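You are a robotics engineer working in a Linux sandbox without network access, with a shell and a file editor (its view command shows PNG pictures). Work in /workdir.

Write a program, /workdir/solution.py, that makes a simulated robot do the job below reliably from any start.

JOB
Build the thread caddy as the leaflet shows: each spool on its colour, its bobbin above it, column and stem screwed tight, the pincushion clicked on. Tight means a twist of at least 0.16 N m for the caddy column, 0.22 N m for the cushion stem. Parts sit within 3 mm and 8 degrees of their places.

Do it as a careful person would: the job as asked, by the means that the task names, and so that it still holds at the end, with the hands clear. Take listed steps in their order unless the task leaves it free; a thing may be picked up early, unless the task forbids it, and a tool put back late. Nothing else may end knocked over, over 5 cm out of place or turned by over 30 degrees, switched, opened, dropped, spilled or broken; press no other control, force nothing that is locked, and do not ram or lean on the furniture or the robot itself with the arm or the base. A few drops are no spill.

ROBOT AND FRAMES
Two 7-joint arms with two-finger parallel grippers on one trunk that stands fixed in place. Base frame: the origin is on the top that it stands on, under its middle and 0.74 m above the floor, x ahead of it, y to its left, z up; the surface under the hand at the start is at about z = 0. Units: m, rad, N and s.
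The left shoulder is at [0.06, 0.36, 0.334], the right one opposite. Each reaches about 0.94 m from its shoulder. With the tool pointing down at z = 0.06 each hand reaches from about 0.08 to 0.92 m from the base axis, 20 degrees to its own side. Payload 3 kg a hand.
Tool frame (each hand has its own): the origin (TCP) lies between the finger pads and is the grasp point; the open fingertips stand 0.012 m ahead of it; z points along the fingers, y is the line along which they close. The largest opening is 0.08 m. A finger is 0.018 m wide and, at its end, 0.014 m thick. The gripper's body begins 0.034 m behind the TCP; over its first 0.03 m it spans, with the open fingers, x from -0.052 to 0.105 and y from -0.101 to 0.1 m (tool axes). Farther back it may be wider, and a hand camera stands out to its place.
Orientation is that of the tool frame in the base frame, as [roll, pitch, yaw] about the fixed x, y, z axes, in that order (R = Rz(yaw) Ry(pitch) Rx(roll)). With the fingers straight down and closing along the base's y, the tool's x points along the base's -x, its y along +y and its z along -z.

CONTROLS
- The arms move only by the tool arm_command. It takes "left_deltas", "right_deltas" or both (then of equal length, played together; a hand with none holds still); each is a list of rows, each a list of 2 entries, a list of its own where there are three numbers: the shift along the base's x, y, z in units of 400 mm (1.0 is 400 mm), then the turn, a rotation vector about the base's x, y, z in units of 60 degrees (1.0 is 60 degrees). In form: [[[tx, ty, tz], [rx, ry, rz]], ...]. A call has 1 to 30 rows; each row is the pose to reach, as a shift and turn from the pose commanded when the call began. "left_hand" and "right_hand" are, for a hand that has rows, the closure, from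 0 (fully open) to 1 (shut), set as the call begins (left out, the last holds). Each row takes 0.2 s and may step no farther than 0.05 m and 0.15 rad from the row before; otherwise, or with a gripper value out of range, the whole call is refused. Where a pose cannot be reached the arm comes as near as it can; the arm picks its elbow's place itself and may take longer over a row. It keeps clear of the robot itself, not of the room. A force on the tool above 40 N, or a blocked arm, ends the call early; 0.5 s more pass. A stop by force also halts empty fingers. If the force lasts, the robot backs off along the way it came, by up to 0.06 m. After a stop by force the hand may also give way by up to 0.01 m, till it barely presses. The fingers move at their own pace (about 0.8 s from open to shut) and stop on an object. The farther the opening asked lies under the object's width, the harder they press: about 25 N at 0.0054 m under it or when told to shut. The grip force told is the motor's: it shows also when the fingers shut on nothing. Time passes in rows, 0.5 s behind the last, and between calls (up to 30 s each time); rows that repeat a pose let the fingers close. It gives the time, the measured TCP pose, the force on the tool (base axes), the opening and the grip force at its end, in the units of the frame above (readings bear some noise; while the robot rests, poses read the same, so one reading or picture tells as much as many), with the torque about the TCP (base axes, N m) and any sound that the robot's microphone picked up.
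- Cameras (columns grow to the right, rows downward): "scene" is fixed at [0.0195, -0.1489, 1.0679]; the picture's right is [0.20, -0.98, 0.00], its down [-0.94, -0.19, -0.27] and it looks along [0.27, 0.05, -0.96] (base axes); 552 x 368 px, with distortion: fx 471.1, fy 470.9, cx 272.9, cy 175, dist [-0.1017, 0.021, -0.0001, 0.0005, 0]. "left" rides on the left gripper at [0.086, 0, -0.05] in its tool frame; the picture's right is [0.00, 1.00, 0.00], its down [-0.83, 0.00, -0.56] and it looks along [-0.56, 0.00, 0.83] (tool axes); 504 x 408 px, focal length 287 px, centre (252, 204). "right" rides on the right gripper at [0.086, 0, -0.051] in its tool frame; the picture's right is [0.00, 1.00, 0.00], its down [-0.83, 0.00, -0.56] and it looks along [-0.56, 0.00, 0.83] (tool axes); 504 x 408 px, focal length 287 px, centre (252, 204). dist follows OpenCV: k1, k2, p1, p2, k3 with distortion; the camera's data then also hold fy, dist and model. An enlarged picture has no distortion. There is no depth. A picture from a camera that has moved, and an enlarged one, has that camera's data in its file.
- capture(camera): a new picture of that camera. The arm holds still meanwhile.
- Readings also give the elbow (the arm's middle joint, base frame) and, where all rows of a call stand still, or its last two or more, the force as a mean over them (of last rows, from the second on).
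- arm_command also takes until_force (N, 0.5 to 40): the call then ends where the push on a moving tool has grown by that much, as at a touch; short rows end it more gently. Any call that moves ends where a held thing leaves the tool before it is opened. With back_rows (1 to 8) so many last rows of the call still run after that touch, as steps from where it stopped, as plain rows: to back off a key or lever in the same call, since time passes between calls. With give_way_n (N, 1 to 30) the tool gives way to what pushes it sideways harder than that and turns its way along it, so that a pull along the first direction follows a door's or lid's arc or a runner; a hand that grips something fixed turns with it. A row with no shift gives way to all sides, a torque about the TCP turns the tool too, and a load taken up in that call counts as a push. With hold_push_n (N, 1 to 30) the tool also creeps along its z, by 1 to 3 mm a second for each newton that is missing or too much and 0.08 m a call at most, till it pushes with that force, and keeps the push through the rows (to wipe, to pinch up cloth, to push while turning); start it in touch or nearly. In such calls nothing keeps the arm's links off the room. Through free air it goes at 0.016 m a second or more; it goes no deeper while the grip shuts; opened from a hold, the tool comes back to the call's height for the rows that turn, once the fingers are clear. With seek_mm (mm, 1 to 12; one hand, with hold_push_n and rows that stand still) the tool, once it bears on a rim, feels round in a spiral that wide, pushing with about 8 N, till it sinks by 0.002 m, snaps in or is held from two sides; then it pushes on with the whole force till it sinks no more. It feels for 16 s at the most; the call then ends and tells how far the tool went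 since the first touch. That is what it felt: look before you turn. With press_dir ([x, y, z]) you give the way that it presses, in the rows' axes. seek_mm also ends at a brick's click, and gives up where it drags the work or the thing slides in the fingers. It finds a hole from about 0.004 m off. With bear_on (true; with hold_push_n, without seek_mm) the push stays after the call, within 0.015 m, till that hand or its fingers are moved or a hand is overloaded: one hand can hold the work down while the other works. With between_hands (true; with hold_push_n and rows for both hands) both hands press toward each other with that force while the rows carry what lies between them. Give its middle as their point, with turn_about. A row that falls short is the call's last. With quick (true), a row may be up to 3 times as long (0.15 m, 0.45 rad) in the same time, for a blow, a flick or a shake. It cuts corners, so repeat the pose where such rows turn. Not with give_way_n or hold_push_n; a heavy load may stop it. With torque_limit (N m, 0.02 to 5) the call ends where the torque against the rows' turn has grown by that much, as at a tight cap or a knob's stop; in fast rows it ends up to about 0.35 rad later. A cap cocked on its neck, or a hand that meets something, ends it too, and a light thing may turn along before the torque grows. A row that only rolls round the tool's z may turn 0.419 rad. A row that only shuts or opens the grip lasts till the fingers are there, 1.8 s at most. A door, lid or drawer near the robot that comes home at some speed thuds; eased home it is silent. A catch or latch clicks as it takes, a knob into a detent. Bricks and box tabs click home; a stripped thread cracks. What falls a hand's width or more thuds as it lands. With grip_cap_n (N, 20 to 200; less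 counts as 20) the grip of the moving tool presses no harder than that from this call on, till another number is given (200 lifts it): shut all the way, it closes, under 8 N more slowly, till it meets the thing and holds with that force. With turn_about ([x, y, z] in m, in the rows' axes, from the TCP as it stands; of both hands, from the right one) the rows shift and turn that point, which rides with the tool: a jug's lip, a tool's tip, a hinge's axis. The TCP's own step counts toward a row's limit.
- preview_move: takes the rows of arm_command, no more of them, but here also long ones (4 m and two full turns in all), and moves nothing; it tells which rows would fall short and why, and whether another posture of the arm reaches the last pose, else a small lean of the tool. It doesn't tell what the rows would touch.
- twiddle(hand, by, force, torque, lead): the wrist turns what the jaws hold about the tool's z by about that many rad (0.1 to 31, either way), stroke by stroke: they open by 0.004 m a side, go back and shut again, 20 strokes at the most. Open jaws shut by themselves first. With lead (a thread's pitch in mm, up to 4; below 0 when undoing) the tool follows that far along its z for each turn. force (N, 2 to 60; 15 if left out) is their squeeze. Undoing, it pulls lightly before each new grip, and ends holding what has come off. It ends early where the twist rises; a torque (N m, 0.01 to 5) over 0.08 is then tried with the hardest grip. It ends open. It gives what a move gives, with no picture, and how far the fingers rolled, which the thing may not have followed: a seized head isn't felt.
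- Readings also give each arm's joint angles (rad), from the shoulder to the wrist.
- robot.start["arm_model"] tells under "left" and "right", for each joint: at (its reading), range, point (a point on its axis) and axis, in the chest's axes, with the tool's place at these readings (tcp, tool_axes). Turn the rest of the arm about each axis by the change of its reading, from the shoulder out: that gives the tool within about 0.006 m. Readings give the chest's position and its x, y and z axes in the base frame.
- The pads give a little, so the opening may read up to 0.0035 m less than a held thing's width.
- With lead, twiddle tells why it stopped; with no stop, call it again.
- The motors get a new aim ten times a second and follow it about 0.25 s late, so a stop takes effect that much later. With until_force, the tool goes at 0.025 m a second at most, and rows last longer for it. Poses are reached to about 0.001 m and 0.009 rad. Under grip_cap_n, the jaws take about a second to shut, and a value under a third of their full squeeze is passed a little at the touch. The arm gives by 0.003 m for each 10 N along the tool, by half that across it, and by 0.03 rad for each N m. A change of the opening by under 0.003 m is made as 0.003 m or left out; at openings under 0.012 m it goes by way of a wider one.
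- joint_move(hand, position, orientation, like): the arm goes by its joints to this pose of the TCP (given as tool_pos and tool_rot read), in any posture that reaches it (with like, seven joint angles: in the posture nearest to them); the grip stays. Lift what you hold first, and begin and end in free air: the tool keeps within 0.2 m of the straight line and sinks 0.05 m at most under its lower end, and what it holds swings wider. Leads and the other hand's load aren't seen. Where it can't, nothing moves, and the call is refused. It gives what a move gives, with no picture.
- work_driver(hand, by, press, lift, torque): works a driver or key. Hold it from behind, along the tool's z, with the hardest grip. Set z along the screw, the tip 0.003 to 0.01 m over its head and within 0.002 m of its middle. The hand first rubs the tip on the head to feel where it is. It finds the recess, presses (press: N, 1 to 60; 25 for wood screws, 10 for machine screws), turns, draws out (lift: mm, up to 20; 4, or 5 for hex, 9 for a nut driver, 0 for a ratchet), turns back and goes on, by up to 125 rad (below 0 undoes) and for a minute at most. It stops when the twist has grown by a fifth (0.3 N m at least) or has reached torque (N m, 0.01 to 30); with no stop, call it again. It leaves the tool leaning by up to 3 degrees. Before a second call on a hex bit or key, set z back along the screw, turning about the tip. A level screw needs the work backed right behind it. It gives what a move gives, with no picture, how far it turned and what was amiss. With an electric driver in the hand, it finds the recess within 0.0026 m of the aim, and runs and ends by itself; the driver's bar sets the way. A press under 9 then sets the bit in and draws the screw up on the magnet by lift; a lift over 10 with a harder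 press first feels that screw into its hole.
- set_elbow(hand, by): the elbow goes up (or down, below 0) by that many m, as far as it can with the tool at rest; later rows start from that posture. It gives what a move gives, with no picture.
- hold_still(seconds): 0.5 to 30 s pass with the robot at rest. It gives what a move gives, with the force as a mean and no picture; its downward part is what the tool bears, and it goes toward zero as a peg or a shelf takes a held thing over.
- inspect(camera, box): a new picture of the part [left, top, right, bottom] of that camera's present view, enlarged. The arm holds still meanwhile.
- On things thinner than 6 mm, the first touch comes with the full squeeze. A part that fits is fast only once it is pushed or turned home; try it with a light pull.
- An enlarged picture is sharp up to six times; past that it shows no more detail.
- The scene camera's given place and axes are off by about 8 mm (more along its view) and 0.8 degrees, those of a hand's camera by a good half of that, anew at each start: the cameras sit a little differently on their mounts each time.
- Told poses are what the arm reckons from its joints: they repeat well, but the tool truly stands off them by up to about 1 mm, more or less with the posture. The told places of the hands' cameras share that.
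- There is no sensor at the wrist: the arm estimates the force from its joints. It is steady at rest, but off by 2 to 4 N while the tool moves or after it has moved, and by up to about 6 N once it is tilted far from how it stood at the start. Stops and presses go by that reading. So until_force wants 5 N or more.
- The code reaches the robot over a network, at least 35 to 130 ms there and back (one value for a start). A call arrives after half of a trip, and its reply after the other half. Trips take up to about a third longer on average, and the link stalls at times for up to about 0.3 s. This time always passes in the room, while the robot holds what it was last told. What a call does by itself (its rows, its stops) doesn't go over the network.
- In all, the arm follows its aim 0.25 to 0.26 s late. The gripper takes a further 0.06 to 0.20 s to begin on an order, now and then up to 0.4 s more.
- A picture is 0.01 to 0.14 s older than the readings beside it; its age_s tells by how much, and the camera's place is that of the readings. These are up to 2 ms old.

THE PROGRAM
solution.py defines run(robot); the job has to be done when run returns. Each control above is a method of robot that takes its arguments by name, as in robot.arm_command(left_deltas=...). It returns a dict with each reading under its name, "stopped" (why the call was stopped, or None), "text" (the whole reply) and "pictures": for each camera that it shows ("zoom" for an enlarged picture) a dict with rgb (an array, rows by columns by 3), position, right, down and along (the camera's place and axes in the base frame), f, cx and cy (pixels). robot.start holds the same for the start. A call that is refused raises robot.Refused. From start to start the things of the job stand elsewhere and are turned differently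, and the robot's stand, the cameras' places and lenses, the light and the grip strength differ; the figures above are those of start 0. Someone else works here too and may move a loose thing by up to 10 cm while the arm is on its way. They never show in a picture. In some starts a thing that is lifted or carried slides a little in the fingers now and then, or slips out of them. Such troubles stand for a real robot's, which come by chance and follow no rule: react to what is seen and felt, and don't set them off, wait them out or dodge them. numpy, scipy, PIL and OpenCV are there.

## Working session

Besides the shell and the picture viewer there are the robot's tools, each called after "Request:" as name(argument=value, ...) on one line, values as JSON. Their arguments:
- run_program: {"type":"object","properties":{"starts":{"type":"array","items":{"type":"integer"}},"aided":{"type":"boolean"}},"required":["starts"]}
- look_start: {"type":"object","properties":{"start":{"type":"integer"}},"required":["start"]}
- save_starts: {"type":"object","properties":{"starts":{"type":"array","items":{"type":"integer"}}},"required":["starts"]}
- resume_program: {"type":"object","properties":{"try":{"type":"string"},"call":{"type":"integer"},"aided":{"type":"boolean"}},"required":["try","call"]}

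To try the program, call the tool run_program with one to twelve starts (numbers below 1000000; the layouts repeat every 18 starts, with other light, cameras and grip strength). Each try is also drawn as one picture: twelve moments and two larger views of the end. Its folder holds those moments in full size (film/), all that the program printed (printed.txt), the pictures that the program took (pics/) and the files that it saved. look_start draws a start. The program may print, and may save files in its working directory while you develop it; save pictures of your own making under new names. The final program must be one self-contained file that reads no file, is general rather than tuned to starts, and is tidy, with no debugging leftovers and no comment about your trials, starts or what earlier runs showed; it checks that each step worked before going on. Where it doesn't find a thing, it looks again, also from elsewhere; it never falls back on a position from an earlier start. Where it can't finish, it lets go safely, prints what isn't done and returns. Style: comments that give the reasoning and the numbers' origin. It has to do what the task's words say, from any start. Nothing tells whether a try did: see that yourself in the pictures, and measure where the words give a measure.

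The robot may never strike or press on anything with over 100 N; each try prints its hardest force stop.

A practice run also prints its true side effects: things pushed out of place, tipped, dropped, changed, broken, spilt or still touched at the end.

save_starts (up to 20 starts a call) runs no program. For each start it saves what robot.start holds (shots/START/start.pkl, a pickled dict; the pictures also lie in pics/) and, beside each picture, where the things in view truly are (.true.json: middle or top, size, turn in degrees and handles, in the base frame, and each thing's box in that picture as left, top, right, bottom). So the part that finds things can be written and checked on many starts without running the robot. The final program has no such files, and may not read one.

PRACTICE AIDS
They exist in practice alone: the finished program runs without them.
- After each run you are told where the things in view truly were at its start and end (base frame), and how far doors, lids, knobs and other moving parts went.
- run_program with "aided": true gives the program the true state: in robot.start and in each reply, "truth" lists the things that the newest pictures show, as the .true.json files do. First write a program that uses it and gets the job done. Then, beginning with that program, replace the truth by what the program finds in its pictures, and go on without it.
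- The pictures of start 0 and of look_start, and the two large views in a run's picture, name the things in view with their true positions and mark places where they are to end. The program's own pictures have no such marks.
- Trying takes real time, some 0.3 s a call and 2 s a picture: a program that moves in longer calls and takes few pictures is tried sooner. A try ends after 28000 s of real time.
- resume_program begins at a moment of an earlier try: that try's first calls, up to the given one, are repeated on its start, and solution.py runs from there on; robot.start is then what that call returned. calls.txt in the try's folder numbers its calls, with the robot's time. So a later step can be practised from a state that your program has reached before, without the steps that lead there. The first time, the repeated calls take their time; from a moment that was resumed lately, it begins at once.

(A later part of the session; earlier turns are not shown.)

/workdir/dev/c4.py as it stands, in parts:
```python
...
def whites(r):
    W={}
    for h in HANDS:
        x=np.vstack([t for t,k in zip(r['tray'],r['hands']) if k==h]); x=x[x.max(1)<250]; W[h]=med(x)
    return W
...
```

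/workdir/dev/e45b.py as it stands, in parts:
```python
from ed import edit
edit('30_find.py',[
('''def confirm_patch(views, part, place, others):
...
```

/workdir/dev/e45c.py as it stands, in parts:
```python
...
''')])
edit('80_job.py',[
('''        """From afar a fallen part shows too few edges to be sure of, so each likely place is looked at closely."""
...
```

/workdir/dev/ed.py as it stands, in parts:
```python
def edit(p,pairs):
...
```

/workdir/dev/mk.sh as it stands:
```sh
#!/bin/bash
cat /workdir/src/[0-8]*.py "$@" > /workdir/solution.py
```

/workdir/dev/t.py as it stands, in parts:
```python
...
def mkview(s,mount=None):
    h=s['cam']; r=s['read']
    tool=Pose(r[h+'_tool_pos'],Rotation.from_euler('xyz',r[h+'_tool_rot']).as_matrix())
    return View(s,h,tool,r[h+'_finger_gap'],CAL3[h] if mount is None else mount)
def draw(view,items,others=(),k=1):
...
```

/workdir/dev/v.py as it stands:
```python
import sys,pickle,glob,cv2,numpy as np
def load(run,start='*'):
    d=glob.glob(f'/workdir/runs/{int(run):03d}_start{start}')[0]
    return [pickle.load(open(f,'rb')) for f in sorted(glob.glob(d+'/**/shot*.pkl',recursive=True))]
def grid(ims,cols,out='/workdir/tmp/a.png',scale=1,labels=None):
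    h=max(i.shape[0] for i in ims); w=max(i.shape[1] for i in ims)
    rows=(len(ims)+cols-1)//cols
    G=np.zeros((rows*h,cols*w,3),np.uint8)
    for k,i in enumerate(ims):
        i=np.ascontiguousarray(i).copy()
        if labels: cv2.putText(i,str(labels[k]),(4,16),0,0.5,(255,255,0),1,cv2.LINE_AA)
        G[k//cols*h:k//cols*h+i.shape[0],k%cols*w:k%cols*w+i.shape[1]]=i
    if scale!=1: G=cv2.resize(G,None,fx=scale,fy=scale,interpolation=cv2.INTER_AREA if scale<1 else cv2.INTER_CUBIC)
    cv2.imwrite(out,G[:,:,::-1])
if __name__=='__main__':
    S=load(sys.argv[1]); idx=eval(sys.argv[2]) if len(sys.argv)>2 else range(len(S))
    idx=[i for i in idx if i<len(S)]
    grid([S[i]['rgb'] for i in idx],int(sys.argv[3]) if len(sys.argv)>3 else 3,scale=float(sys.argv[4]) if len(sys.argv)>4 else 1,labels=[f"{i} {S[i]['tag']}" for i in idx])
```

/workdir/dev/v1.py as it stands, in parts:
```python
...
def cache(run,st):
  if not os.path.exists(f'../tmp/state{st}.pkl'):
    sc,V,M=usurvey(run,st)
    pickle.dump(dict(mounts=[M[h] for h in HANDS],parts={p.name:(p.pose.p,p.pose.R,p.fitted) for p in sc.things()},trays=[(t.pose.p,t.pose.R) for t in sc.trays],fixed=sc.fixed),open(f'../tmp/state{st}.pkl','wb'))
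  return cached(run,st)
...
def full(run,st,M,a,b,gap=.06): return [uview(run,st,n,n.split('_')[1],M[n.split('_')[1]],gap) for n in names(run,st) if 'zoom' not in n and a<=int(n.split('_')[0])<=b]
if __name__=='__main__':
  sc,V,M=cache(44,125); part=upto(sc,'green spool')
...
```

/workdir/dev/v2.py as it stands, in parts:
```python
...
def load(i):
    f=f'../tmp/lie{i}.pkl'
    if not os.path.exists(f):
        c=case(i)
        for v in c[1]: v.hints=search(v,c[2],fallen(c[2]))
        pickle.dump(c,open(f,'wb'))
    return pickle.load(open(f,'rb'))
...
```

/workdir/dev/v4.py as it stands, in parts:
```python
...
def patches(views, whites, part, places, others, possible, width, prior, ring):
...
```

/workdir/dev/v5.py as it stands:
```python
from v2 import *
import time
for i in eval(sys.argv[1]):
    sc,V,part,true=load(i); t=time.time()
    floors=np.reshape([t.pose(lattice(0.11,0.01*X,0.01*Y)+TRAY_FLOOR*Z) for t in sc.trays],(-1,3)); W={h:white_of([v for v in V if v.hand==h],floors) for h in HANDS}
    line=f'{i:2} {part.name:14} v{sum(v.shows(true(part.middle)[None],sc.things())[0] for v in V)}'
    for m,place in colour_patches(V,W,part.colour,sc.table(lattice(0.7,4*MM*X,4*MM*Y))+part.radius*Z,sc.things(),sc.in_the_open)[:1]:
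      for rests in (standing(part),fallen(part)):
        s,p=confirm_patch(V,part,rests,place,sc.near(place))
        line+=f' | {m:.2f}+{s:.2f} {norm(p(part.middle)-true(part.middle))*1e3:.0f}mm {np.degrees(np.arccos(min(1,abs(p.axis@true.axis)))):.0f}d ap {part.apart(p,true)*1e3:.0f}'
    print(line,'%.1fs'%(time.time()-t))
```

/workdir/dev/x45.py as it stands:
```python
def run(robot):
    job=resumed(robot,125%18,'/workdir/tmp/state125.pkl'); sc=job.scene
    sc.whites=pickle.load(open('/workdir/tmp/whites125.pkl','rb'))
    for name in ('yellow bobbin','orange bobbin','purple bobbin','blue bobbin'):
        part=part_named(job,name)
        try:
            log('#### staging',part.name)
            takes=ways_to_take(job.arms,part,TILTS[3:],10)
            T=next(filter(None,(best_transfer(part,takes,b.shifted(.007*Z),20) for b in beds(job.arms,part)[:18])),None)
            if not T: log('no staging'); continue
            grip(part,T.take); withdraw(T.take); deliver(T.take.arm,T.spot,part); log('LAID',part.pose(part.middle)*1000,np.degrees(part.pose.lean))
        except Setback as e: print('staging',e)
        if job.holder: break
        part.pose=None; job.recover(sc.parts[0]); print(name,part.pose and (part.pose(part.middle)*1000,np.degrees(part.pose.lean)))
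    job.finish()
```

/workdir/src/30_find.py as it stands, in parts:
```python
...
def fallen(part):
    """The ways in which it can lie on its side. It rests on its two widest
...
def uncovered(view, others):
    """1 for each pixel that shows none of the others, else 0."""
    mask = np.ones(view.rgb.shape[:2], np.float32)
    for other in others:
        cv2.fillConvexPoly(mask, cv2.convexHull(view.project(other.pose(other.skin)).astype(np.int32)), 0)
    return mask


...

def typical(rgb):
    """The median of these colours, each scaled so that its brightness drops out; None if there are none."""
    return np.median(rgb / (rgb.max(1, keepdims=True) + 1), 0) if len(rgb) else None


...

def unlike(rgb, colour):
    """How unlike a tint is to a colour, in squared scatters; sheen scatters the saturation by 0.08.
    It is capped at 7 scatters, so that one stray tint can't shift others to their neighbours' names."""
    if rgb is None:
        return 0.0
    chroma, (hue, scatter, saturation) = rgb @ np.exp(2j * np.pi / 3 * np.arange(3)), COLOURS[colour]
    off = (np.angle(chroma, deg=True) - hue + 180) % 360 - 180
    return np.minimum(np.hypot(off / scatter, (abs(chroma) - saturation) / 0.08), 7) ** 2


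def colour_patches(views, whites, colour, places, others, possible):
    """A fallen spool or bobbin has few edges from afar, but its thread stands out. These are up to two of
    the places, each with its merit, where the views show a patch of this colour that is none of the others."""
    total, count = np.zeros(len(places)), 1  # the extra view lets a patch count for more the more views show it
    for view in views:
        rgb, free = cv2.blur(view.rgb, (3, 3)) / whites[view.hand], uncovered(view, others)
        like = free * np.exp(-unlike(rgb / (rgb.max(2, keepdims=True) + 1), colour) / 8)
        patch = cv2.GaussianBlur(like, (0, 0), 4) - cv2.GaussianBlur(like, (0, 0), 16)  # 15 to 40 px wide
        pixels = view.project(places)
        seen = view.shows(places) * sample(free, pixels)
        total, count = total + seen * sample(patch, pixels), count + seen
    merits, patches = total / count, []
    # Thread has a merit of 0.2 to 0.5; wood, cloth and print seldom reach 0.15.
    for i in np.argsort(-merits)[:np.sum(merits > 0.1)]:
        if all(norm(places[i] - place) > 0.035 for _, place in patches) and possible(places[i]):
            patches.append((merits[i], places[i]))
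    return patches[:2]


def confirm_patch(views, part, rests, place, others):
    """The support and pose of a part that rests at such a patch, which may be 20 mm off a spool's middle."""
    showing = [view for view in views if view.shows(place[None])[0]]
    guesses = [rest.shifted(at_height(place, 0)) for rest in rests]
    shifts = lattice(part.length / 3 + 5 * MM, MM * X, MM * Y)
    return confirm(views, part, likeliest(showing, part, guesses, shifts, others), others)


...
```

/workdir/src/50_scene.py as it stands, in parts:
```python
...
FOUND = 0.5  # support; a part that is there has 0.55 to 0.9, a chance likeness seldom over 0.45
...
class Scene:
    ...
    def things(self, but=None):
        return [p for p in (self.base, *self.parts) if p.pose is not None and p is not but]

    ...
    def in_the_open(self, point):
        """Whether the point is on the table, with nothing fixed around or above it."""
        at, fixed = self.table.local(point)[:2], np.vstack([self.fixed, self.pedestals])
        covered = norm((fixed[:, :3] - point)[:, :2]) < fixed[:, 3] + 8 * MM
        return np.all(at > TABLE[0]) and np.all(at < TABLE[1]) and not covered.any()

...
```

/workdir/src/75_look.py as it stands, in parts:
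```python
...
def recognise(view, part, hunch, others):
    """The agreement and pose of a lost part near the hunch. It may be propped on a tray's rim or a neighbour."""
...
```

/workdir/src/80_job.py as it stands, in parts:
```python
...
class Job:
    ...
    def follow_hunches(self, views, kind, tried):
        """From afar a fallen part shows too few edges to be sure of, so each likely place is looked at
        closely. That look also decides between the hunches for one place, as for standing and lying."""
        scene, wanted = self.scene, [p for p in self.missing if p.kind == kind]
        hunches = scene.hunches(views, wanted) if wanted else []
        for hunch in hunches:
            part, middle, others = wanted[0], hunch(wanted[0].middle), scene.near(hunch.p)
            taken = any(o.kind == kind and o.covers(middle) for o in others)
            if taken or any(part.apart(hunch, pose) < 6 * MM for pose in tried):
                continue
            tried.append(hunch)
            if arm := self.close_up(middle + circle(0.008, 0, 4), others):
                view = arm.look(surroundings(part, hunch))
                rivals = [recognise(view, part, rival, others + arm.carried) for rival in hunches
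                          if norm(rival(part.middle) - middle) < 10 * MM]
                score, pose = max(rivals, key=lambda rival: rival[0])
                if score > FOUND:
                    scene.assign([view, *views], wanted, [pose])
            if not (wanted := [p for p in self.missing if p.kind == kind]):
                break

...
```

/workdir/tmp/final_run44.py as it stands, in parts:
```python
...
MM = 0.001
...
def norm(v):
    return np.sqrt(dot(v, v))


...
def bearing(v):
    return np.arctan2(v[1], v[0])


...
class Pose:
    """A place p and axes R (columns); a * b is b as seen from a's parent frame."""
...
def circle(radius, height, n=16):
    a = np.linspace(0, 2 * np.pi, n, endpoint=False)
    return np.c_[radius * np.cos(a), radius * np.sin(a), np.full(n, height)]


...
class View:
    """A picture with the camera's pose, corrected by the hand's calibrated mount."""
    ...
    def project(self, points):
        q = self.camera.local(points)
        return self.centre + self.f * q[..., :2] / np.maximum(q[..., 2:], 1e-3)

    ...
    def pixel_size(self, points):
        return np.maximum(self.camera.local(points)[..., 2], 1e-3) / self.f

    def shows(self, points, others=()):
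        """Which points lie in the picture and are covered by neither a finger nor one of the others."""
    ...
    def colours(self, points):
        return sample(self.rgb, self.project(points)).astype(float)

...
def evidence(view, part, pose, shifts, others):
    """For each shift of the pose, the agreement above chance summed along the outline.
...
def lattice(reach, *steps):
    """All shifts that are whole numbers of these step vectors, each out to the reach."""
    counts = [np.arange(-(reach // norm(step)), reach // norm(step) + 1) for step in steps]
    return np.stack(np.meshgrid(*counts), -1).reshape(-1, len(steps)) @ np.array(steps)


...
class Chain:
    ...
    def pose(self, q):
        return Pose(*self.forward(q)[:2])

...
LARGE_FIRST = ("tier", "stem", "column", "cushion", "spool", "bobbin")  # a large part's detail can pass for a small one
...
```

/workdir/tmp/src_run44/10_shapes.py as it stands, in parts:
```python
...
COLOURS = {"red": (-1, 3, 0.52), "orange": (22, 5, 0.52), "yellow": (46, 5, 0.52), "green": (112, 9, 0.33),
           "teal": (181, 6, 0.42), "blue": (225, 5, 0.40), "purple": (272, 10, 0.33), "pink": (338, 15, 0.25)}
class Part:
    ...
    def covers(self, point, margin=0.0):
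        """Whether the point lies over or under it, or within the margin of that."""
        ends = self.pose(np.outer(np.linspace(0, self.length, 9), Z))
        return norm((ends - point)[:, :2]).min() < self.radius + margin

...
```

```bash
cd /workdir; grep -v "^  c[0-9]\|shot\|FEEL\|TEXT\|^     " runs/046_start125/log.txt; cat runs/046_start125/printed.txt
```

```text
#### staging yellow bobbin
  LOCATE 0.98 yellow bobbin [294.1 -403.1 0.7 | ax -0.0 -0.0 | yaw 0.2]
  LOCATE 0.98 yellow bobbin [294.0 -402.7 1.2 | ax -0.0 -0.0 | yaw 0.2]
  HOLD 0.86 [-10.04 -0.05 15.79 | sw 52.7 side -0.2]
  DEST [610.5 -84.9 17.2 | ax 57.3 0.0 | yaw 0.0] r 1.15 hd  180 p 0.65 d0
  HOLD 0.64 [-10.82 0.34 16.36 | sw 53.3 side -0.2]
LAID [616.36 -84.9   17.25] 89.99999999999999
  RECOVER
  RECOGNISE bobbin [  41.05 -483.13   10.25] lean 90 -> [  40.81 -486.37    9.88] lean 90 brg 29 score 0.08 0.9s
  RECOGNISE bobbin [  38.41 -491.89    5.85] lean 0 -> [  30.37 -497.98    4.99] lean 0 brg 0 score 0.10 0.7s
  RECOGNISE bobbin [-52.33 259.73  10.25] lean 90 -> [-52.53 254.3   10.26] lean 90 brg 169 score 0.12 1.0s
  RECOGNISE bobbin [-57.08 255.52   5.85] lean 0 -> [-57.63 249.45   6.32] lean 22 brg -144 score 0.21 0.6s
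  RECOGNISE bobbin [-52.33 259.73  10.25] lean 90 -> [-52.35 254.96  10.51] lean 90 brg 164 score 0.12 1.0s
  RECOGNISE bobbin [-57.08 255.52   5.85] lean 0 -> [-57.62 249.78   5.63] lean 22 brg -145 score 0.20 0.6s
  RECOGNISE bobbin [ 407.84 -219.73   14.25] lean 90 -> [ 405.76 -226.37   14.42] lean 90 brg 135 score 0.12 1.5s
  RECOGNISE bobbin [433.06 169.18  10.25] lean 90 -> [426.64 167.77  13.38] lean 79 brg 91 score 0.28 1.6s
  RECOGNISE bobbin [238.42 143.81  10.25] lean 90 -> [244.05 144.42  11.32] lean 104 brg 94 score 0.32 1.6s
  RECOGNISE bobbin [221.12 157.04   9.85] lean 0 -> [217.67 156.84  10.34] lean 0 brg 0 score 0.38 1.0s
  RECOGNISE bobbin [  11.23 -244.78   10.25] lean 90 -> [   9.82 -239.03    9.56] lean 90 brg 68 score 0.08 1.4s
  RECOGNISE bobbin [  14.28 -248.18    5.85] lean 0 -> [   9.02 -258.74    8.4 ] lean 22 brg 175 score 0.10 0.8s
  RECOGNISE bobbin [333.19 173.17   9.85] lean 0 -> [335.35 166.71   9.65] lean 0 brg 0 score 0.17 1.2s
  RECOGNISE bobbin [  11.23 -244.78   10.25] lean 90 -> [   9.25 -242.39   10.31] lean 90 brg 78 score 0.08 1.4s
  RECOGNISE bobbin [  14.28 -248.18    5.85] lean 0 -> [  11.25 -254.92   10.61] lean 22 brg -178 score 0.09 0.8s
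  RECOGNISE bobbin [ 390.15 -233.29   14.25] lean 90 -> [ 382.58 -226.14   14.24] lean 90 brg 156 score 0.11 1.7s
  RECOGNISE bobbin [ 381.36 -258.58   14.25] lean 90 -> [ 383.7  -259.84   15.38] lean 112 brg 180 score 0.08 1.8s
  RECOGNISE bobbin [607.32 -72.47   5.85] lean 0 -> [617.6  -72.88   7.74] lean 14 brg -4 score 0.41 0.8s
  RECOGNISE bobbin [278.18 265.84   9.85] lean 0 -> [268.31 255.36  10.97] lean 0 brg 155 score 0.83 1.1s
  MISSING []
#### staging orange bobbin
no staging
#### staging purple bobbin
  LOCATE 0.95 purple bobbin [242.0 185.1 4.4 | ax -0.0 -0.0 | yaw -0.6]
  LOCATE 0.93 purple bobbin [241.7 185.3 4.6 | ax -0.0 -0.0 | yaw -0.6]
  HOLD 0.97 [-9.60 0.10 15.90 | sw 52.3 side 0.2]
  DEST [416.0 72.5 0.0 | ax 0.0 0.0 | yaw 0.0] r 4.10 hd  101 p -0.91 d20
  HOLD 0.95 [-10.54 -0.08 16.95 | sw 54.6 side 0.2]
LAID [416.01  72.52   5.85] 0.0
  RECOVER
  RECOGNISE bobbin [415.65  73.26   5.85] lean 0 -> [415.4   72.64   6.62] lean 0 brg 0 score 0.89 1.0s
  RECOGNISE bobbin [416.16  77.68  10.25] lean 90 -> [409.46  72.43  15.35] lean 67 brg 100 score 0.22 1.4s
  RECOGNISE bobbin [415.62  73.27   5.85] lean 0 -> [415.41  72.64   6.6 ] lean 0 brg 0 score 0.89 0.9s
  MISSING []
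#### staging blue bobbin
  LOCATE 0.96 blue bobbin [302.4 -278.8 4.3 | ax -0.0 -0.0 | yaw -2.3]
  LOCATE 0.95 blue bobbin [302.3 -278.6 4.5 | ax -0.0 -0.0 | yaw -2.3]
  HOLD 0.98 [-9.58 0.16 15.76 | sw 52.5 side -0.0]
  DEST [610.4 -84.1 17.2 | ax 57.3 0.0 | yaw 0.0] r 1.16 hd  180 p 0.65 d0
  HOLD 0.84 [-9.63 0.21 16.02 | sw 51.5 side 0.0]
  HOLD 0.83 [-9.87 0.03 16.36 | sw 51.1 side -0.0]
  DEST [566.1 -44.9 0.0 | ax 0.0 0.0 | yaw 0.0] r 1.75 hd  -38 p -0.89 d0
  HOLD 0.96 [-9.72 0.27 15.81 | sw 52.3 side -0.0]
yellow bobbin (array([239.57, 357.13,   9.85]), np.float64(0.0))
purple bobbin (array([415.4 ,  72.64,   5.85]), np.float64(0.0))
staging the spot for the blue bobbin is not free
```

```bash
cd /workdir/dev; ./mk.sh; grep "shot\|RECOG\|RECOV" ../runs/046_start125/log.txt | cut -c1-48 | head -62 | tr '\n' ';'; echo; cat t.py | head -40; cat > v9.py <<'E'
from v1 import *
def sh(n):
    s=pickle.load(open(f'../runs/046_start125/shot{n:03d}.pkl','rb')); r=s['read']; h=s['cam']
    v=View(s,h,Pose(r[h+'_tool_pos'],Rotation.from_euler('xyz',r[h+'_tool_rot']).as_matrix()),r[h+'_finger_gap'],s['mount']); v.n=n; v.tag=s['tag']; return v
sc,V0,M=cache(44,125); sc.whites=pickle.load(open('/workdir/tmp/whites125.pkl','rb')); part=next(p for p in sc.parts if p.name=='yellow bobbin'); part.pose=None
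mid=np.array([.616,-.070,.01025])
if __name__=='__main__':
  ims=[]
  for n in range(4,len(glob.glob('../runs/046_start125/shot*.pkl'))):
    v=sh(n)
    if v.shows(mid[None])[0]:
        c=v.project(mid); w=int(.06/v.pixel_size(mid)); im=cv2.resize(cv2.getRectSubPix(v.rgb,(w,w),tuple(map(float,c))),(250,250)); cv2.putText(im,f'{n} {v.hand} {w}',(5,20),0,.6,(0,0,0),2); ims.append(im)
        f=lambda P:(lambda c:(round(np.angle(c,deg=True)),round(float(abs(c)),2)))(typical(v.colours(P)/sc.whites[v.hand])@np.exp(2j*np.pi/3*np.arange(3)))
        print(n,f(mid+circle(.002,0)),f(mid+circle(.025,0)))
  grid(ims,6,scale=1)
E
python v9.py
```

```text
  shot 0 f 1418;  shot 1 f 647;  shot 2 f 550;  shot 3 f 550;  RECOVER;  shot 4 f 287;  shot 5 f 287;  shot 6 f 287;  shot 7 f 287;  shot 8 f 287;  shot 9 f 287;  shot 10 f 287;  shot 11 f 287;  shot 12 f 1722;  RECOGNISE bobbin [  41.05 -483.13   10.25] lea;  shot 13 f 1722;  RECOGNISE bobbin [  38.41 -491.89    5.85] lea;  shot 14 f 1722;  RECOGNISE bobbin [-52.33 259.73  10.25] lean 9;  RECOGNISE bobbin [-57.08 255.52   5.85] lean 0;  shot 15 f 1722;  RECOGNISE bobbin [-52.33 259.73  10.25] lean 9;  RECOGNISE bobbin [-57.08 255.52   5.85] lean 0;  shot 16 f 1362;  RECOGNISE bobbin [ 407.84 -219.73   14.25] lea;  shot 17 f 1362;  RECOGNISE bobbin [433.06 169.18  10.25] lean 9;  shot 18 f 1362;  RECOGNISE bobbin [238.42 143.81  10.25] lean 9;  shot 19 f 287;  shot 20 f 287;  shot 21 f 287;  shot 22 f 287;  shot 23 f 287;  shot 24 f 287;  shot 25 f 287;  shot 26 f 1378;  RECOGNISE bobbin [221.12 157.04   9.85] lean 0;  shot 27 f 1722;  RECOGNISE bobbin [  11.23 -244.78   10.25] lea;  RECOGNISE bobbin [  14.28 -248.18    5.85] lea;  shot 28 f 1339;  RECOGNISE bobbin [333.19 173.17   9.85] lean 0;  shot 29 f 1722;  RECOGNISE bobbin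 [  11.23 -244.78   10.25] lea;  RECOGNISE bobbin [  14.28 -248.18    5.85] lea;  shot 30 f 1330;  RECOGNISE bobbin [ 390.15 -233.29   14.25] lea;  shot 31 f 1327;  RECOGNISE bobbin [ 381.36 -258.58   14.25] lea;  shot 32 f 287;  shot 33 f 287;  shot 34 f 287;  shot 35 f 287;  shot 36 f 287;  shot 37 f 287;  shot 38 f 1378;  RECOGNISE bobbin [607.32 -72.47   5.85] lean 0;  shot 39 f 1378;  RECOGNISE bobbin [278.18 265.84   9.85] lean 0;  shot 40 f 1411;  shot 41 f 647;
import glob,sys
exec(''.join(open(f).read() for f in sorted(glob.glob('/workdir/src/[0-8]*.py'))))
from v import *
np.set_printoptions(precision=2,suppress=True,linewidth=170)
CAL3={'right':np.r_[np.array([3,-2.1,7])*MM,np.radians([.64,-.28,-.1])],'left':np.r_[np.array([-2.9,.7,-2.1])*MM,np.radians([-.1,-.17,.35])]}
def mkview(s,mount=None):
    h=s['cam']; r=s['read']
    tool=Pose(r[h+'_tool_pos'],Rotation.from_euler('xyz',r[h+'_tool_rot']).as_matrix())
    return View(s,h,tool,r[h+'_finger_gap'],CAL3[h] if mount is None else mount)
def draw(view,items,others=(),k=1):
    im=cv2.resize(view.rgb,None,fx=k,fy=k,interpolation=cv2.INTER_CUBIC)
    for part,pose,*col in items:
        _,px,_=outline(view,part,pose,[o for o in others if o is not part])
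        for p in (px+0.5)*k-0.5: cv2.circle(im,tuple(np.round(p*16).astype(int)),10,col[0] if col else (0,255,255),-1,cv2.LINE_AA,4)
    return im
23 (45, 0.65) (37, 0.4)
34 (45, 0.65) (37, 0.38)
38 (45, 0.67) (36, 0.41)
57 (35, 0.26) (36, 0.31)
58 (47, 0.65) (34, 0.39)
```

View /workdir/tmp/a.png

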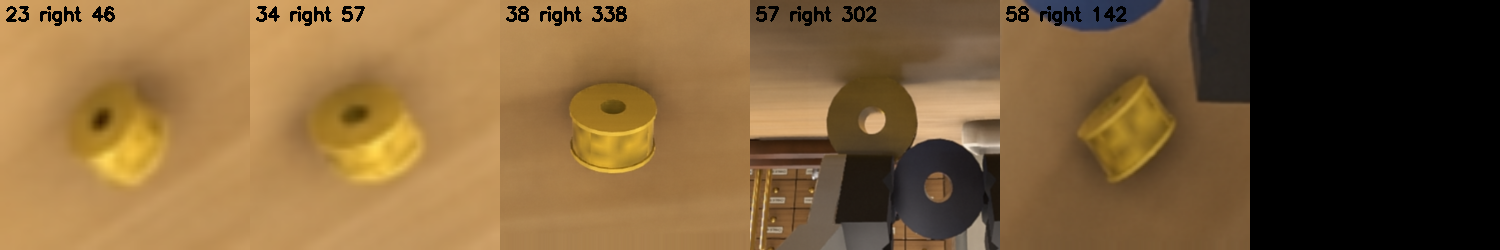

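```bash
cd /workdir/dev; grep -n "def covers" -A6 ../src/10_shapes.py; cat > e45d.py <<'E'
from ed import edit
edit('30_find.py',[
('''def unlike(rgb, colour):
''','''def chroma(rgb):
    """A colour as a complex number: its angle is the hue, its size the saturation."""
    return rgb @ np.exp(2j * np.pi / 3 * np.arange(3))


def unlike(rgb, colour):
'''),
('''    chroma, (hue, scatter, saturation) = rgb @ np.exp(2j * np.pi / 3 * np.arange(3)), COLOURS[colour]
    off = (np.angle(chroma, deg=True) - hue + 180) % 360 - 180
    return np.minimum(np.hypot(off / scatter, (abs(chroma) - saturation) / 0.08), 7) ** 2
''','''    hue, scatter, saturation = COLOURS[colour]
    off = (np.angle(chroma(rgb), deg=True) - hue + 180) % 360 - 180
    return np.minimum(np.hypot(off / scatter, (abs(chroma(rgb)) - saturation) / 0.08), 7) ** 2
'''),
('''def typical(rgb):
    """The median of these colours, each scaled so that its brightness drops out; None if there are none."""
    return np.median(rgb / (rgb.max(1, keepdims=True) + 1), 0) if len(rgb) else None
''','''def levelled(rgb):
    """These colours, each scaled so that its brightness drops out."""
    return rgb / (rgb.max(-1, keepdims=True) + 1)


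def typical(rgb):
    return np.median(levelled(rgb), 0) if len(rgb) else None
'''),
('''        rgb, free = cv2.blur(view.rgb, (3, 3)) / whites[view.hand], uncovered(view, others)
        like = free * np.exp(-unlike(rgb / (rgb.max(2, keepdims=True) + 1), colour) / 8)
''','''        # The table is near to yellow and orange, but such thread differs from it by a chroma of 0.15 or more.
        rgb, ground = (levelled(cv2.medianBlur(view.rgb, width) / whites[view.hand]) for width in (3, 71))
        free = uncovered(view, others)
        like = free * np.exp(-unlike(rgb, colour) / 8) * np.minimum(abs(chroma(rgb - ground)) / 0.15, 1) ** 2
''')])
edit('80_job.py',[
('''        scene, wanted = self.scene, [p for p in self.missing if p.kind == kind]
        hunches =''','''        def taken(pose):
            return any(o.kind == kind and o.covers(pose(part.middle)) for o in others)

        scene, wanted = self.scene, [p for p in self.missing if p.kind == kind]
        hunches ='''),
('''            taken = any(o.kind == kind and o.covers(middle) for o in others)
            if taken or any(''','''            if taken(hunch) or any('''),
('''                if score > FOUND:
                    scene.assign''','''                if score > FOUND and not taken(pose):  # a fit can slide onto a known neighbour
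                    scene.assign''')])
E
python e45d.py; ./mk.sh
cat > v10.py <<'E'
from v9 import *
true=None
for a,b in ((4,12),(19,26),(32,38)):
    V=[sh(n) for n in range(a,b)]
    print([(round(m,2),p*1e3) for m,p in colour_patches(V,sc.whites,'yellow',sc.table(lattice(0.7,4*MM*X,4*MM*Y))+part.radius*Z,sc.things(),sc.in_the_open)])
    H=sc.hunches(V,[part]); print(a,[(np.round(h(part.middle)*1e3),round(np.degrees(h.lean)),round(np.degrees(bearing(h.axis)))) for h in H[:4]],len(H))
    for h in H:
        if norm(h(part.middle)-mid)<.02:
            s,p=recognise(sh(38),part,h,[]); print('   ',round(s,2),p(part.middle)*1e3,np.degrees([p.lean,bearing(p.axis)]))
# coverage
G=np.array([(x,y,.01) for x in np.arange(.85,0,-.05) for y in np.arange(.65,-.66,-.05)])
for r in (range(4,12),[*range(19,26),*range(32,38)]):
    n=sum(sh(k).shows(G).astype(int) for k in r); print('\n'.join('%.2f '%x+' '.join(row) for x,row in zip(np.arange(.85,0,-.05),np.where([sc.in_the_open(g) for g in G],n.astype(str),'.').reshape(17,-1)))); print()
E
sed -i 's/sc.in_the_open)\[:1\]:/sc.in_the_open):/; s/for rests in (standing(part),fallen(part)):/for rests in (fallen(part),):/; s/ ap {part.apart(p,true)\*1e3:.0f}//' v5.py
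export OMP_NUM_THREADS=1; (python v10.py > ../tmp/o1 2>&1 & python v5.py "range(44)" > ../tmp/o2 2>&1; wait); cat ../tmp/o1 ../tmp/o2
```

```text
184:    def covers(self, point, margin=0.0):
185-        """Whether the point lies over or under it, or within the margin of that."""
186-        ends = self.pose(np.outer(np.linspace(0, self.length, 9), Z))
187-        return norm((ends - point)[:, :2]).min() < self.radius + margin
188-
189-    def edges(self, pose, eye, step):
190-        """Its visible edge points and their tangents, in its own axes."""
[(np.float64(0.24), array([  13.67, -250.24,   10.09])), (np.float64(0.2), array([609.1 , -74.69,  10.09]))]
4 [(array([385.,  44.,  10.]), 90, 11), (array([   7., -253.,    6.]), 0, 0), (array([  13., -252.,   10.]), 90, 9), (array([241., 289.,  10.]), 0, 0)] 11
    0.4 [617.91 -72.9    7.3 ] [13.03 -5.87]
    0.88 [616.14 -72.91  10.86] [ 90.   179.38]
[(np.float64(0.27), array([617.04, -73.74,  10.09])), (np.float64(0.21), array([  14.14, -254.21,   10.09]))]
19 [(array([615., -72.,  10.]), 90, 178), (array([621., -74.,   6.]), 0, 0), (array([302., 295.,  10.]), 0, 0), (array([221., 157.,  10.]), 0, 0)] 10
    0.88 [616.15 -72.91  10.85] [ 90.  179.4]
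    0.4 [618.18 -72.9    6.95] [12.99 -5.03]
[(np.float64(0.27), array([624.99, -72.8 ,  10.09])), (np.float64(0.19), array([ 788.77, -230.56,   10.09]))]
32 [(array([615., -73.,  10.]), 90, 172), (array([619., -72.,   6.]), 0, 0), (array([607., -72.,   6.]), 0, 0), (array([ 790., -232.,    6.]), 0, 0)] 11
    0.88 [616.15 -72.91  10.85] [ 90.   179.38]
    0.41 [617.93 -72.89   7.31] [13.38 -4.29]
    0.41 [617.4  -72.86   8.03] [13.93 -1.44]
0.85 . . . . . . . . . . . . . . . . . . . . . . . . . . .
0.80 . . . . . . . . . . . . . . . . . 0 0 0 0 0 0 0 0 0 .
0.75 . . . . . . . . . . . . . 1 1 1 0 0 0 0 0 0 0 0 0 0 .
0.70 . . . . . . . . . . . . . 2 2 0 0 0 1 2 2 1 0 0 0 1 .
0.65 . . . . . . . . . . . . . 3 2 0 0 0 1 2 2 1 . . . 1 .
0.60 . . . . . . . . . . . . . 3 2 1 0 1 3 2 2 . . . . . .
0.55 . . . . . . . . . . . . . 6 6 4 3 4 5 4 3 . . . . . .
0.50 . . . . . . . . . . . . . 6 6 6 5 5 5 4 3 . . . . . .
0.45 . 2 3 3 4 4 5 6 6 6 6 7 6 6 6 6 5 5 5 4 3 . . . . . 1
0.40 . 2 3 3 4 4 6 6 6 6 6 7 7 6 6 6 6 5 5 4 4 2 2 . 2 2 1
0.35 . 2 3 3 4 4 6 6 6 6 6 7 7 6 6 6 6 5 4 4 4 2 2 2 2 2 1
0.30 . . 3 3 4 5 6 6 6 6 7 7 7 7 6 6 6 6 4 4 4 2 2 2 2 2 1
0.25 . . 3 3 4 5 6 6 6 6 7 7 7 7 6 6 6 6 4 4 4 3 2 2 2 2 2
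0.20 . . 3 3 4 5 6 6 6 6 7 6 7 7 6 6 6 6 4 4 4 3 2 2 2 2 2
0.15 . . 3 3 5 5 5 6 6 7 7 6 6 7 7 6 6 6 5 4 3 3 3 2 2 2 1
0.10 . . 2 2 3 . . . 2 4 3 2 2 . 4 2 2 3 2 . . . 1 1 1 1 1
0.05 . . 2 2 . . . . 3 4 3 2 . . . 2 2 3 2 . . . . 1 1 1 1

0.85 . . . . . . . . . . . . . . . . . . . . . . . . . . .
0.80 . . . . . . . . . . . . . . . . . 2 1 1 0 1 2 2 1 0 .
0.75 . . . . . . . . . . . . . 2 2 2 3 3 2 1 2 2 2 2 2 0 .
0.70 . . . . . . . . . . . . . 2 3 3 3 2 1 1 2 2 1 1 1 0 .
0.65 . . . . . . . . . . . . . 2 3 3 2 1 1 3 2 1 . . . 1 .
0.60 . . . . . . . . . . . . . 4 3 2 1 1 2 3 2 . . . . . .
0.55 . . . . . . . . . . . . . 4 3 2 1 1 3 3 2 . . . . . .
0.50 . . . . . . . . . . . . . 5 3 3 4 4 5 5 5 . . . . . .
0.45 . 1 2 2 2 3 4 5 4 5 5 3 4 5 3 3 5 5 6 6 5 . . . . . 1
0.40 . 0 1 3 3 4 4 4 5 5 4 5 3 4 4 5 5 6 6 6 4 4 3 . 1 0 0
0.35 . 1 1 1 3 4 4 4 5 5 4 2 3 4 3 3 5 6 5 4 4 4 3 1 1 1 0
0.30 . . 2 3 3 4 4 5 5 5 4 3 2 4 5 5 4 5 5 5 4 4 3 3 2 2 1
0.25 . . 3 3 2 2 3 3 3 4 4 4 4 6 4 5 5 4 3 3 3 3 3 3 3 2 1
0.20 . . 2 1 1 2 3 3 3 5 4 4 4 6 5 5 5 5 3 2 2 3 3 3 3 3 1
0.15 . . 1 1 2 3 3 3 3 4 6 5 5 5 6 6 4 2 3 3 2 2 2 2 3 3 2
0.10 . . 2 2 3 . . . 3 5 5 3 4 . 4 4 3 3 3 . . . 0 1 1 2 2
0.05 . . 1 2 . . . . 4 5 5 4 . . . 3 2 2 4 . . . . 1 1 1 1

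 0 green spool    v1 | 0.31+0.57 2mm 0d 1.0s
 1 green spool    v2 | 0.38+0.63 2mm 0d | 0.18+0.32 724mm 3d 1.2s
 2 green spool    v1 | 0.29+0.71 1mm 1d 0.8s
 3 green spool    v1 | 0.31+0.56 3mm 2d 1.0s
 4 pink spool     v3 | 0.45+0.47 1mm 0d 1.2s
 5 pink bobbin    v4 | 0.46+0.63 1mm 2d 1.2s
 6 orange spool   v3 | 0.50+0.60 0mm 2d | 0.15+0.15 304mm 85d 1.4s
 7 blue spool     v6 | 0.40+0.61 0mm 0d 1.7s
 8 pink bobbin    v2 | 0.41+0.56 0mm 2d | 0.12+0.19 379mm 70d 1.1s
 9 orange spool   v6 | 0.53+0.66 0mm 0d | 0.20+0.18 571mm 30d 1.9s
10 purple spool   v5 | 0.41+0.62 0mm 1d 1.3s
11 green bobbin   v6 | 0.46+0.62 1mm 0d 1.3s
12 red spool      v5 | 0.37+0.67 0mm 0d 1.6s
13 blue spool     v5 | 0.39+0.57 0mm 1d 1.6s
14 green bobbin   v6 | 0.48+0.68 1mm 0d 1.2s
15 blue spool     v3 | 0.36+0.57 0mm 1d | 0.12+0.02 473mm 14d 1.5s
16 red spool      v3 | 0.37+0.64 1mm 1d 1.3s
17 pink bobbin    v6 | 0.51+0.50 1mm 1d 1.3s
18 blue spool     v6 | 0.41+0.60 0mm 0d 1.8s
19 red spool      v6 | 0.45+0.77 0mm 0d 1.8s
20 blue bobbin    v4 | 0.35+0.42 3mm 72d 1.2s
21 yellow spool   v6 | 0.44+0.58 0mm 0d | 0.17+0.09 429mm 1d 2.0s
22 purple spool   v3 | 0.39+0.56 1mm 0d 1.3s
23 teal bobbin    v3 | 0.22+0.60 1mm 0d 1.1s
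24 orange spool   v6 | 0.53+0.54 1mm 0d | 0.16+0.17 527mm 80d 1.8s
25 red spool      v5 | 0.46+0.68 0mm 0d 1.5s
26 purple bobbin  v7 | 0.42+0.65 1mm 0d 1.2s
27 teal spool     v5 | 0.37+0.58 0mm 1d 1.6s
28 pink spool     v6 | 0.53+0.54 0mm 0d 1.7s
29 blue bobbin    v6 | 0.39+0.59 0mm 1d 1.2s
30 teal spool     v7 | 0.41+0.66 0mm 1d 1.7s
31 red spool      v6 | 0.42+0.74 0mm 0d 1.7s
32 blue bobbin    v5 | 0.38+0.67 1mm 2d 1.2s
33 blue spool     v5 | 0.38+0.71 1mm 0d 1.6s
34 teal spool     v2 | 0.30+0.56 3mm 0d 1.2s
35 teal bobbin    v3 | 0.33+0.61 0mm 1d 1.1s
36 orange spool   v6 | 0.52+0.65 0mm 0d | 0.15+0.00 1064mm 63d 1.7s
37 green spool    v4 | 0.51+0.57 0mm 0d 1.6s
38 green bobbin   v4 | 0.40+0.59 0mm 4d 1.2s
39 blue spool     v3 | 0.35+0.54 0mm 0d | 0.12+0.02 473mm 7d 1.4s
40 red spool      v4 | 0.37+0.55 0mm 0d 1.3s
41 pink bobbin    v6 | 0.53+0.71 0mm 1d 1.2s
42 teal spool     v2 | 0.33+0.77 0mm 0d 1.1s
43 red spool      v5 | 0.46+0.65 0mm 0d 1.4s
```

```bash
cd /workdir/dev; cat > e45e.py <<'E'
from ed import edit
edit('30_find.py',[
('These are up to two of\n','These are up to three of\n'),
('return patches[:2]','return patches[:3]'),
('# Thread has a merit of 0.2 to 0.5; wood, cloth and print seldom reach 0.15.','# Thread has a merit of 0.2 to 0.5; bits of wood, cloth and print reach up to 0.25.'),
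('''def typical(rgb):
''','''def typical(rgb):
    """The median of these colours, levelled; None if there are none."""
''')])
E
python e45e.py; ./mk.sh
cat > v11.py <<'E'
from v9 import *
import time,warnings
warnings.simplefilter('error')
V=[sh(n) for n in range(4,12)]
print('no views',sc.hunches([],[part]))
print('unseen',confirm_patch(V[:1],part,fallen(part),np.array([3,3,.01]),[])[0], evidence(V[0],part,Pose((3,3,0)),lattice(.002,MM*X),[]))
for kind in LARGE_FIRST:
    wanted=[p for p in sc.parts if p.kind==kind and p.pose][:3]; true=[p.pose for p in wanted]
    for p in wanted: p.pose=None
    t=time.process_time(); H=sc.hunches(V,wanted)
    print(kind,len(H),[next((k for k,h in enumerate(H) if norm(h.p-q.p)<.004 and not h.lies),None) for q in true],'%.1fs'%(time.process_time()-t),sc.hunches([],wanted))
    for p,q in zip(wanted,true): p.pose=q
E
export OMP_NUM_THREADS=1; (python v11.py > ../tmp/o1 2>&1 & python v6.py 1 4 > ../tmp/o2 2>&1; wait); cat ../tmp/o1 ../tmp/o2; cd ..; diff tmp/final_run44.py solution.py; awk 'length>120' solution.py; python -m pyflakes solution.py 2>&1 | head
```

```text
Exception ignored in: <_io.FileIO name='../runs/046_start125/shot004.pkl' mode='rb' closefd=True>
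Traceback (most recent call last):
  File "/workdir/dev/v9.py", line 3, in sh
    s=pickle.load(open(f'../runs/046_start125/shot{n:03d}.pkl','rb')); r=s['read']; h=s['cam']
ResourceWarning: unclosed file <_io.BufferedReader name='../runs/046_start125/shot004.pkl'>
Exception ignored in: <_io.FileIO name='../runs/046_start125/shot005.pkl' mode='rb' closefd=True>
Traceback (most recent call last):
  File "/workdir/dev/v9.py", line 3, in sh
    s=pickle.load(open(f'../runs/046_start125/shot{n:03d}.pkl','rb')); r=s['read']; h=s['cam']
ResourceWarning: unclosed file <_io.BufferedReader name='../runs/046_start125/shot005.pkl'>
Exception ignored in: <_io.FileIO name='../runs/046_start125/shot006.pkl' mode='rb' closefd=True>
Traceback (most recent call last):
  File "/workdir/dev/v9.py", line 3, in sh
    s=pickle.load(open(f'../runs/046_start125/shot{n:03d}.pkl','rb')); r=s['read']; h=s['cam']
ResourceWarning: unclosed file <_io.BufferedReader name='../runs/046_start125/shot006.pkl'>
Exception ignored in: <_io.FileIO name='../runs/046_start125/shot007.pkl' mode='rb' closefd=True>
Traceback (most recent call last):
  File "/workdir/dev/v9.py", line 3, in sh
    s=pickle.load(open(f'../runs/046_start125/shot{n:03d}.pkl','rb')); r=s['read']; h=s['cam']
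ResourceWarning: unclosed file <_io.BufferedReader name='../runs/046_start125/shot007.pkl'>
Exception ignored in: <_io.FileIO name='../runs/046_start125/shot008.pkl' mode='rb' closefd=True>
Traceback (most recent call last):
  File "/workdir/dev/v9.py", line 3, in sh
    s=pickle.load(open(f'../runs/046_start125/shot{n:03d}.pkl','rb')); r=s['read']; h=s['cam']
ResourceWarning: unclosed file <_io.BufferedReader name='../runs/046_start125/shot008.pkl'>
Exception ignored in: <_io.FileIO name='../runs/046_start125/shot009.pkl' mode='rb' closefd=True>
Traceback (most recent call last):
  File "/workdir/dev/v9.py", line 3, in sh
    s=pickle.load(open(f'../runs/046_start125/shot{n:03d}.pkl','rb')); r=s['read']; h=s['cam']
ResourceWarning: unclosed file <_io.BufferedReader name='../runs/046_start125/shot009.pkl'>
Exception ignored in: <_io.FileIO name='../runs/046_start125/shot010.pkl' mode='rb' closefd=True>
Traceback (most recent call last):
  File "/workdir/dev/v9.py", line 3, in sh
    s=pickle.load(open(f'../runs/046_start125/shot{n:03d}.pkl','rb')); r=s['read']; h=s['cam']
ResourceWarning: unclosed file <_io.BufferedReader name='../runs/046_start125/shot010.pkl'>
Exception ignored in: <_io.FileIO name='../runs/046_start125/shot011.pkl' mode='rb' closefd=True>
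Traceback (most recent call last):
  File "/workdir/dev/v9.py", line 3, in sh
    s=pickle.load(open(f'../runs/046_start125/shot{n:03d}.pkl','rb')); r=s['read']; h=s['cam']
ResourceWarning: unclosed file <_io.BufferedReader name='../runs/046_start125/shot011.pkl'>
no views []
unseen 0.0 [0. 0. 0. 0. 0.]
tier 1 [0] 6.0s []
stem 3 [0] 18.7s []
column 6 [0] 19.5s []
cushion 4 [0] 1.1s []
spool 20 [2, 1, 0] 13.0s []
bobbin 20 [1, 0, 2] 9.2s []
101:
103:
105: [yellow spool #1 0.33 0.77 0.17 0mm] [yellow bobbin MISS]
107:
0.96875 [[0.28 0.71 0.16]
 [0.41 0.77 0.25]
 [0.53 0.82 0.41]]
601,602c601,602
<     clusters, likeliest = [], [hint for view in views for hint in itertools.islice(hints(view), 2 * count + 4)]
<     for score, pose in sorted(likeliest, key=lambda hint: -hint[0]):
---
>     clusters, strongest = [], [hint for view in views for hint in itertools.islice(hints(view), 2 * count + 4)]
>     for score, pose in sorted(strongest, key=lambda hint: -hint[0]):
637a638,652
> def likeliest(views, part, guesses, shifts, others=()):
>     """Of all guesses under all shifts, the pose with the most evidence in these views."""
>     merits = np.array([sum(evidence(view, part, guess, shifts, others) for view in views) for guess in guesses])
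>     i, j = np.unravel_index(merits.argmax(), (len(guesses), len(shifts)))
>     return guesses[i].shifted(shifts[j])
> 
> 
> def uncovered(view, others):
>     """1 for each pixel that shows none of the others, else 0."""
>     mask = np.ones(view.rgb.shape[:2], np.float32)
>     for other in others:
>         cv2.fillConvexPoly(mask, cv2.convexHull(view.project(other.pose(other.skin)).astype(np.int32)), 0)
>     return mask
> 
> 
642,644c657
<     for other in others:
<         cv2.fillConvexPoly(dark, cv2.convexHull(view.project(other.pose(other.skin)).astype(np.int32)), 0)
<     return cv2.GaussianBlur(dark, (0, 0), 5)
---
>     return cv2.GaussianBlur(dark * uncovered(view, others), (0, 0), 5)
675,677c688,689
<         merits = np.array([sum(evidence(view, part, guess, shifts, ()) for view in showing) for guess in guesses])
<         i, j = np.unravel_index(merits.argmax(), merits.shape)
<         pose = fit(showing, part, guesses[i].shifted(shifts[j]), [3 * MM] * 3 + [0.1] * 3, others, window=3 * MM)
---
>         pose = likeliest(showing, part, guesses, shifts)
>         pose = fit(showing, part, pose, [3 * MM] * 3 + [0.1] * 3, others, window=3 * MM)
680a693,697
> def levelled(rgb):
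>     """These colours, each scaled so that its brightness drops out."""
>     return rgb / (rgb.max(-1, keepdims=True) + 1)
> 
> 
682,683c699,700
<     """The median of these colours, each scaled so that its brightness drops out; None if there are none."""
<     return np.median(rgb / (rgb.max(1, keepdims=True) + 1), 0) if len(rgb) else None
---
>     """The median of these colours, levelled; None if there are none."""
>     return np.median(levelled(rgb), 0) if len(rgb) else None
716a734,738
> def chroma(rgb):
>     """A colour as a complex number: its angle is the hue, its size the saturation."""
>     return rgb @ np.exp(2j * np.pi / 3 * np.arange(3))
> 
> 
722,724c744,775
<     chroma, (hue, scatter, saturation) = rgb @ np.exp(2j * np.pi / 3 * np.arange(3)), COLOURS[colour]
<     off = (np.angle(chroma, deg=True) - hue + 180) % 360 - 180
<     return min(np.hypot(off / scatter, (abs(chroma) - saturation) / 0.08), 7) ** 2
---
>     hue, scatter, saturation = COLOURS[colour]
>     off = (np.angle(chroma(rgb), deg=True) - hue + 180) % 360 - 180
>     return np.minimum(np.hypot(off / scatter, (abs(chroma(rgb)) - saturation) / 0.08), 7) ** 2
> 
> 
> def colour_patches(views, whites, colour, places, others, possible):
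>     """A fallen spool or bobbin has few edges from afar, but its thread stands out. These are up to three of
>     the places, each with its merit, where the views show a patch of this colour that is none of the others."""
>     total, count = np.zeros(len(places)), 1  # the extra view lets a patch count for more the more views show it
>     for view in views:
>         # The table is near to yellow and orange, but such thread differs from it by a chroma of 0.15 or more.
>         rgb, ground = (levelled(cv2.medianBlur(view.rgb, width) / whites[view.hand]) for width in (3, 71))
>         free = uncovered(view, others)
>         like = free * np.exp(-unlike(rgb, colour) / 8) * np.minimum(abs(chroma(rgb - ground)) / 0.15, 1) ** 2
>         patch = cv2.GaussianBlur(like, (0, 0), 4) - cv2.GaussianBlur(like, (0, 0), 16)  # 15 to 40 px wide
>         pixels = view.project(places)
>         seen = view.shows(places) * sample(free, pixels)
>         total, count = total + seen * sample(patch, pixels), count + seen
>     merits, patches = total / count, []
>     # Thread has a merit of 0.2 to 0.5; bits of wood, cloth and print reach up to 0.25.
>     for i in np.argsort(-merits)[:np.sum(merits > 0.1)]:
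>         if all(norm(places[i] - place) > 0.035 for _, place in patches) and possible(places[i]):
>             patches.append((merits[i], places[i]))
>     return patches[:3]
> 
> 
> def confirm_patch(views, part, rests, place, others):
>     """The support and pose of a part that rests at such a patch, which may be 20 mm off a spool's middle."""
>     showing = [view for view in views if view.shows(place[None])[0]]
>     guesses = [rest.shifted(at_height(place, 0)) for rest in rests]
>     shifts = lattice(part.length / 3 + 5 * MM, MM * X, MM * Y)
>     return confirm(views, part, likeliest(showing, part, guesses, shifts, others), others)
1037,1038c1088,1090
<         found = [f for rests in (standing(part), fallen(part)) if rests
<                  for f in find(views, part, rests, others, len(wanted) + 3, self.in_the_open)]
---
>         attitudes = [rests for rests in (standing(part), fallen(part)) if rests]
>         found = [f for rests in attitudes for f in find(views, part, rests, others, len(wanted) + 3, self.in_the_open)]
>         places = self.table(lattice(0.7, 4 * MM * X, 4 * MM * Y))
1040d1091
<             lower_ends = self.table(lattice(0.7, 4 * MM * X, 4 * MM * Y) + 0.02 * Z)
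1042c1093,1099
<                       for rod in dark_rods(views, part, lower_ends, others, self.in_the_open)]
---
>                       for rod in dark_rods(views, part, places + 0.02 * Z, others, self.in_the_open)]
>         for colour in (p.colour for p in wanted if p.colour):
>             middles = places + part.radius * Z
>             for merit, place in colour_patches(views, self.whites, colour, middles, others, self.in_the_open):
>                 for rests in attitudes:
>                     score, pose = confirm_patch(views, part, rests, place, self.near(place))
>                     found.append((score + merit, pose))
1709c1766
<     """The pose of a lost part near the hunch, or None. It may be propped on a tray's rim or a neighbour."""
---
>     """The agreement and pose of a lost part near the hunch. It may be propped on a tray's rim or a neighbour."""
1716,1718c1773,1774
<     score, pose = max((agreement(view, part, level, others), level),
<                       (agreement(view, part, propped, others) - TILT_BONUS, propped), key=lambda option: option[0])
<     return pose if score > FOUND else None
---
>     return max((agreement(view, part, level, others), level),
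>                (agreement(view, part, propped, others) - TILT_BONUS, propped), key=lambda option: option[0])
2071c2127,2131
<         """From afar a fallen part shows too few edges to be sure of, so each likely place is looked at closely."""
---
>         """From afar a fallen part shows too few edges to be sure of, so each likely place is looked at
>         closely. That look also decides between the hunches for one place, as for standing and lying."""
>         def taken(pose):
>             return any(o.kind == kind and o.covers(pose(part.middle)) for o in others)
> 
2073c2133,2134
<         for hunch in scene.hunches(views, wanted) if wanted else ():
---
>         hunches = scene.hunches(views, wanted) if wanted else []
>         for hunch in hunches:
2075,2076c2136
<             taken = any(o.kind == kind and o.covers(middle) for o in others)
<             if taken or any(part.apart(hunch, pose) < 6 * MM for pose in tried):
---
>             if taken(hunch) or any(part.apart(hunch, pose) < 6 * MM for pose in tried):
2081c2141,2144
<                 if pose := recognise(view, part, hunch, others + arm.carried):
---
>                 rivals = [recognise(view, part, rival, others + arm.carried) for rival in hunches
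>                           if norm(rival(part.middle) - middle) < 10 * MM]
>                 score, pose = max(rivals, key=lambda rival: rival[0])
>                 if score > FOUND and not taken(pose):  # a fit can slide onto a known neighbour
python3.13: No module named pyflakes
```

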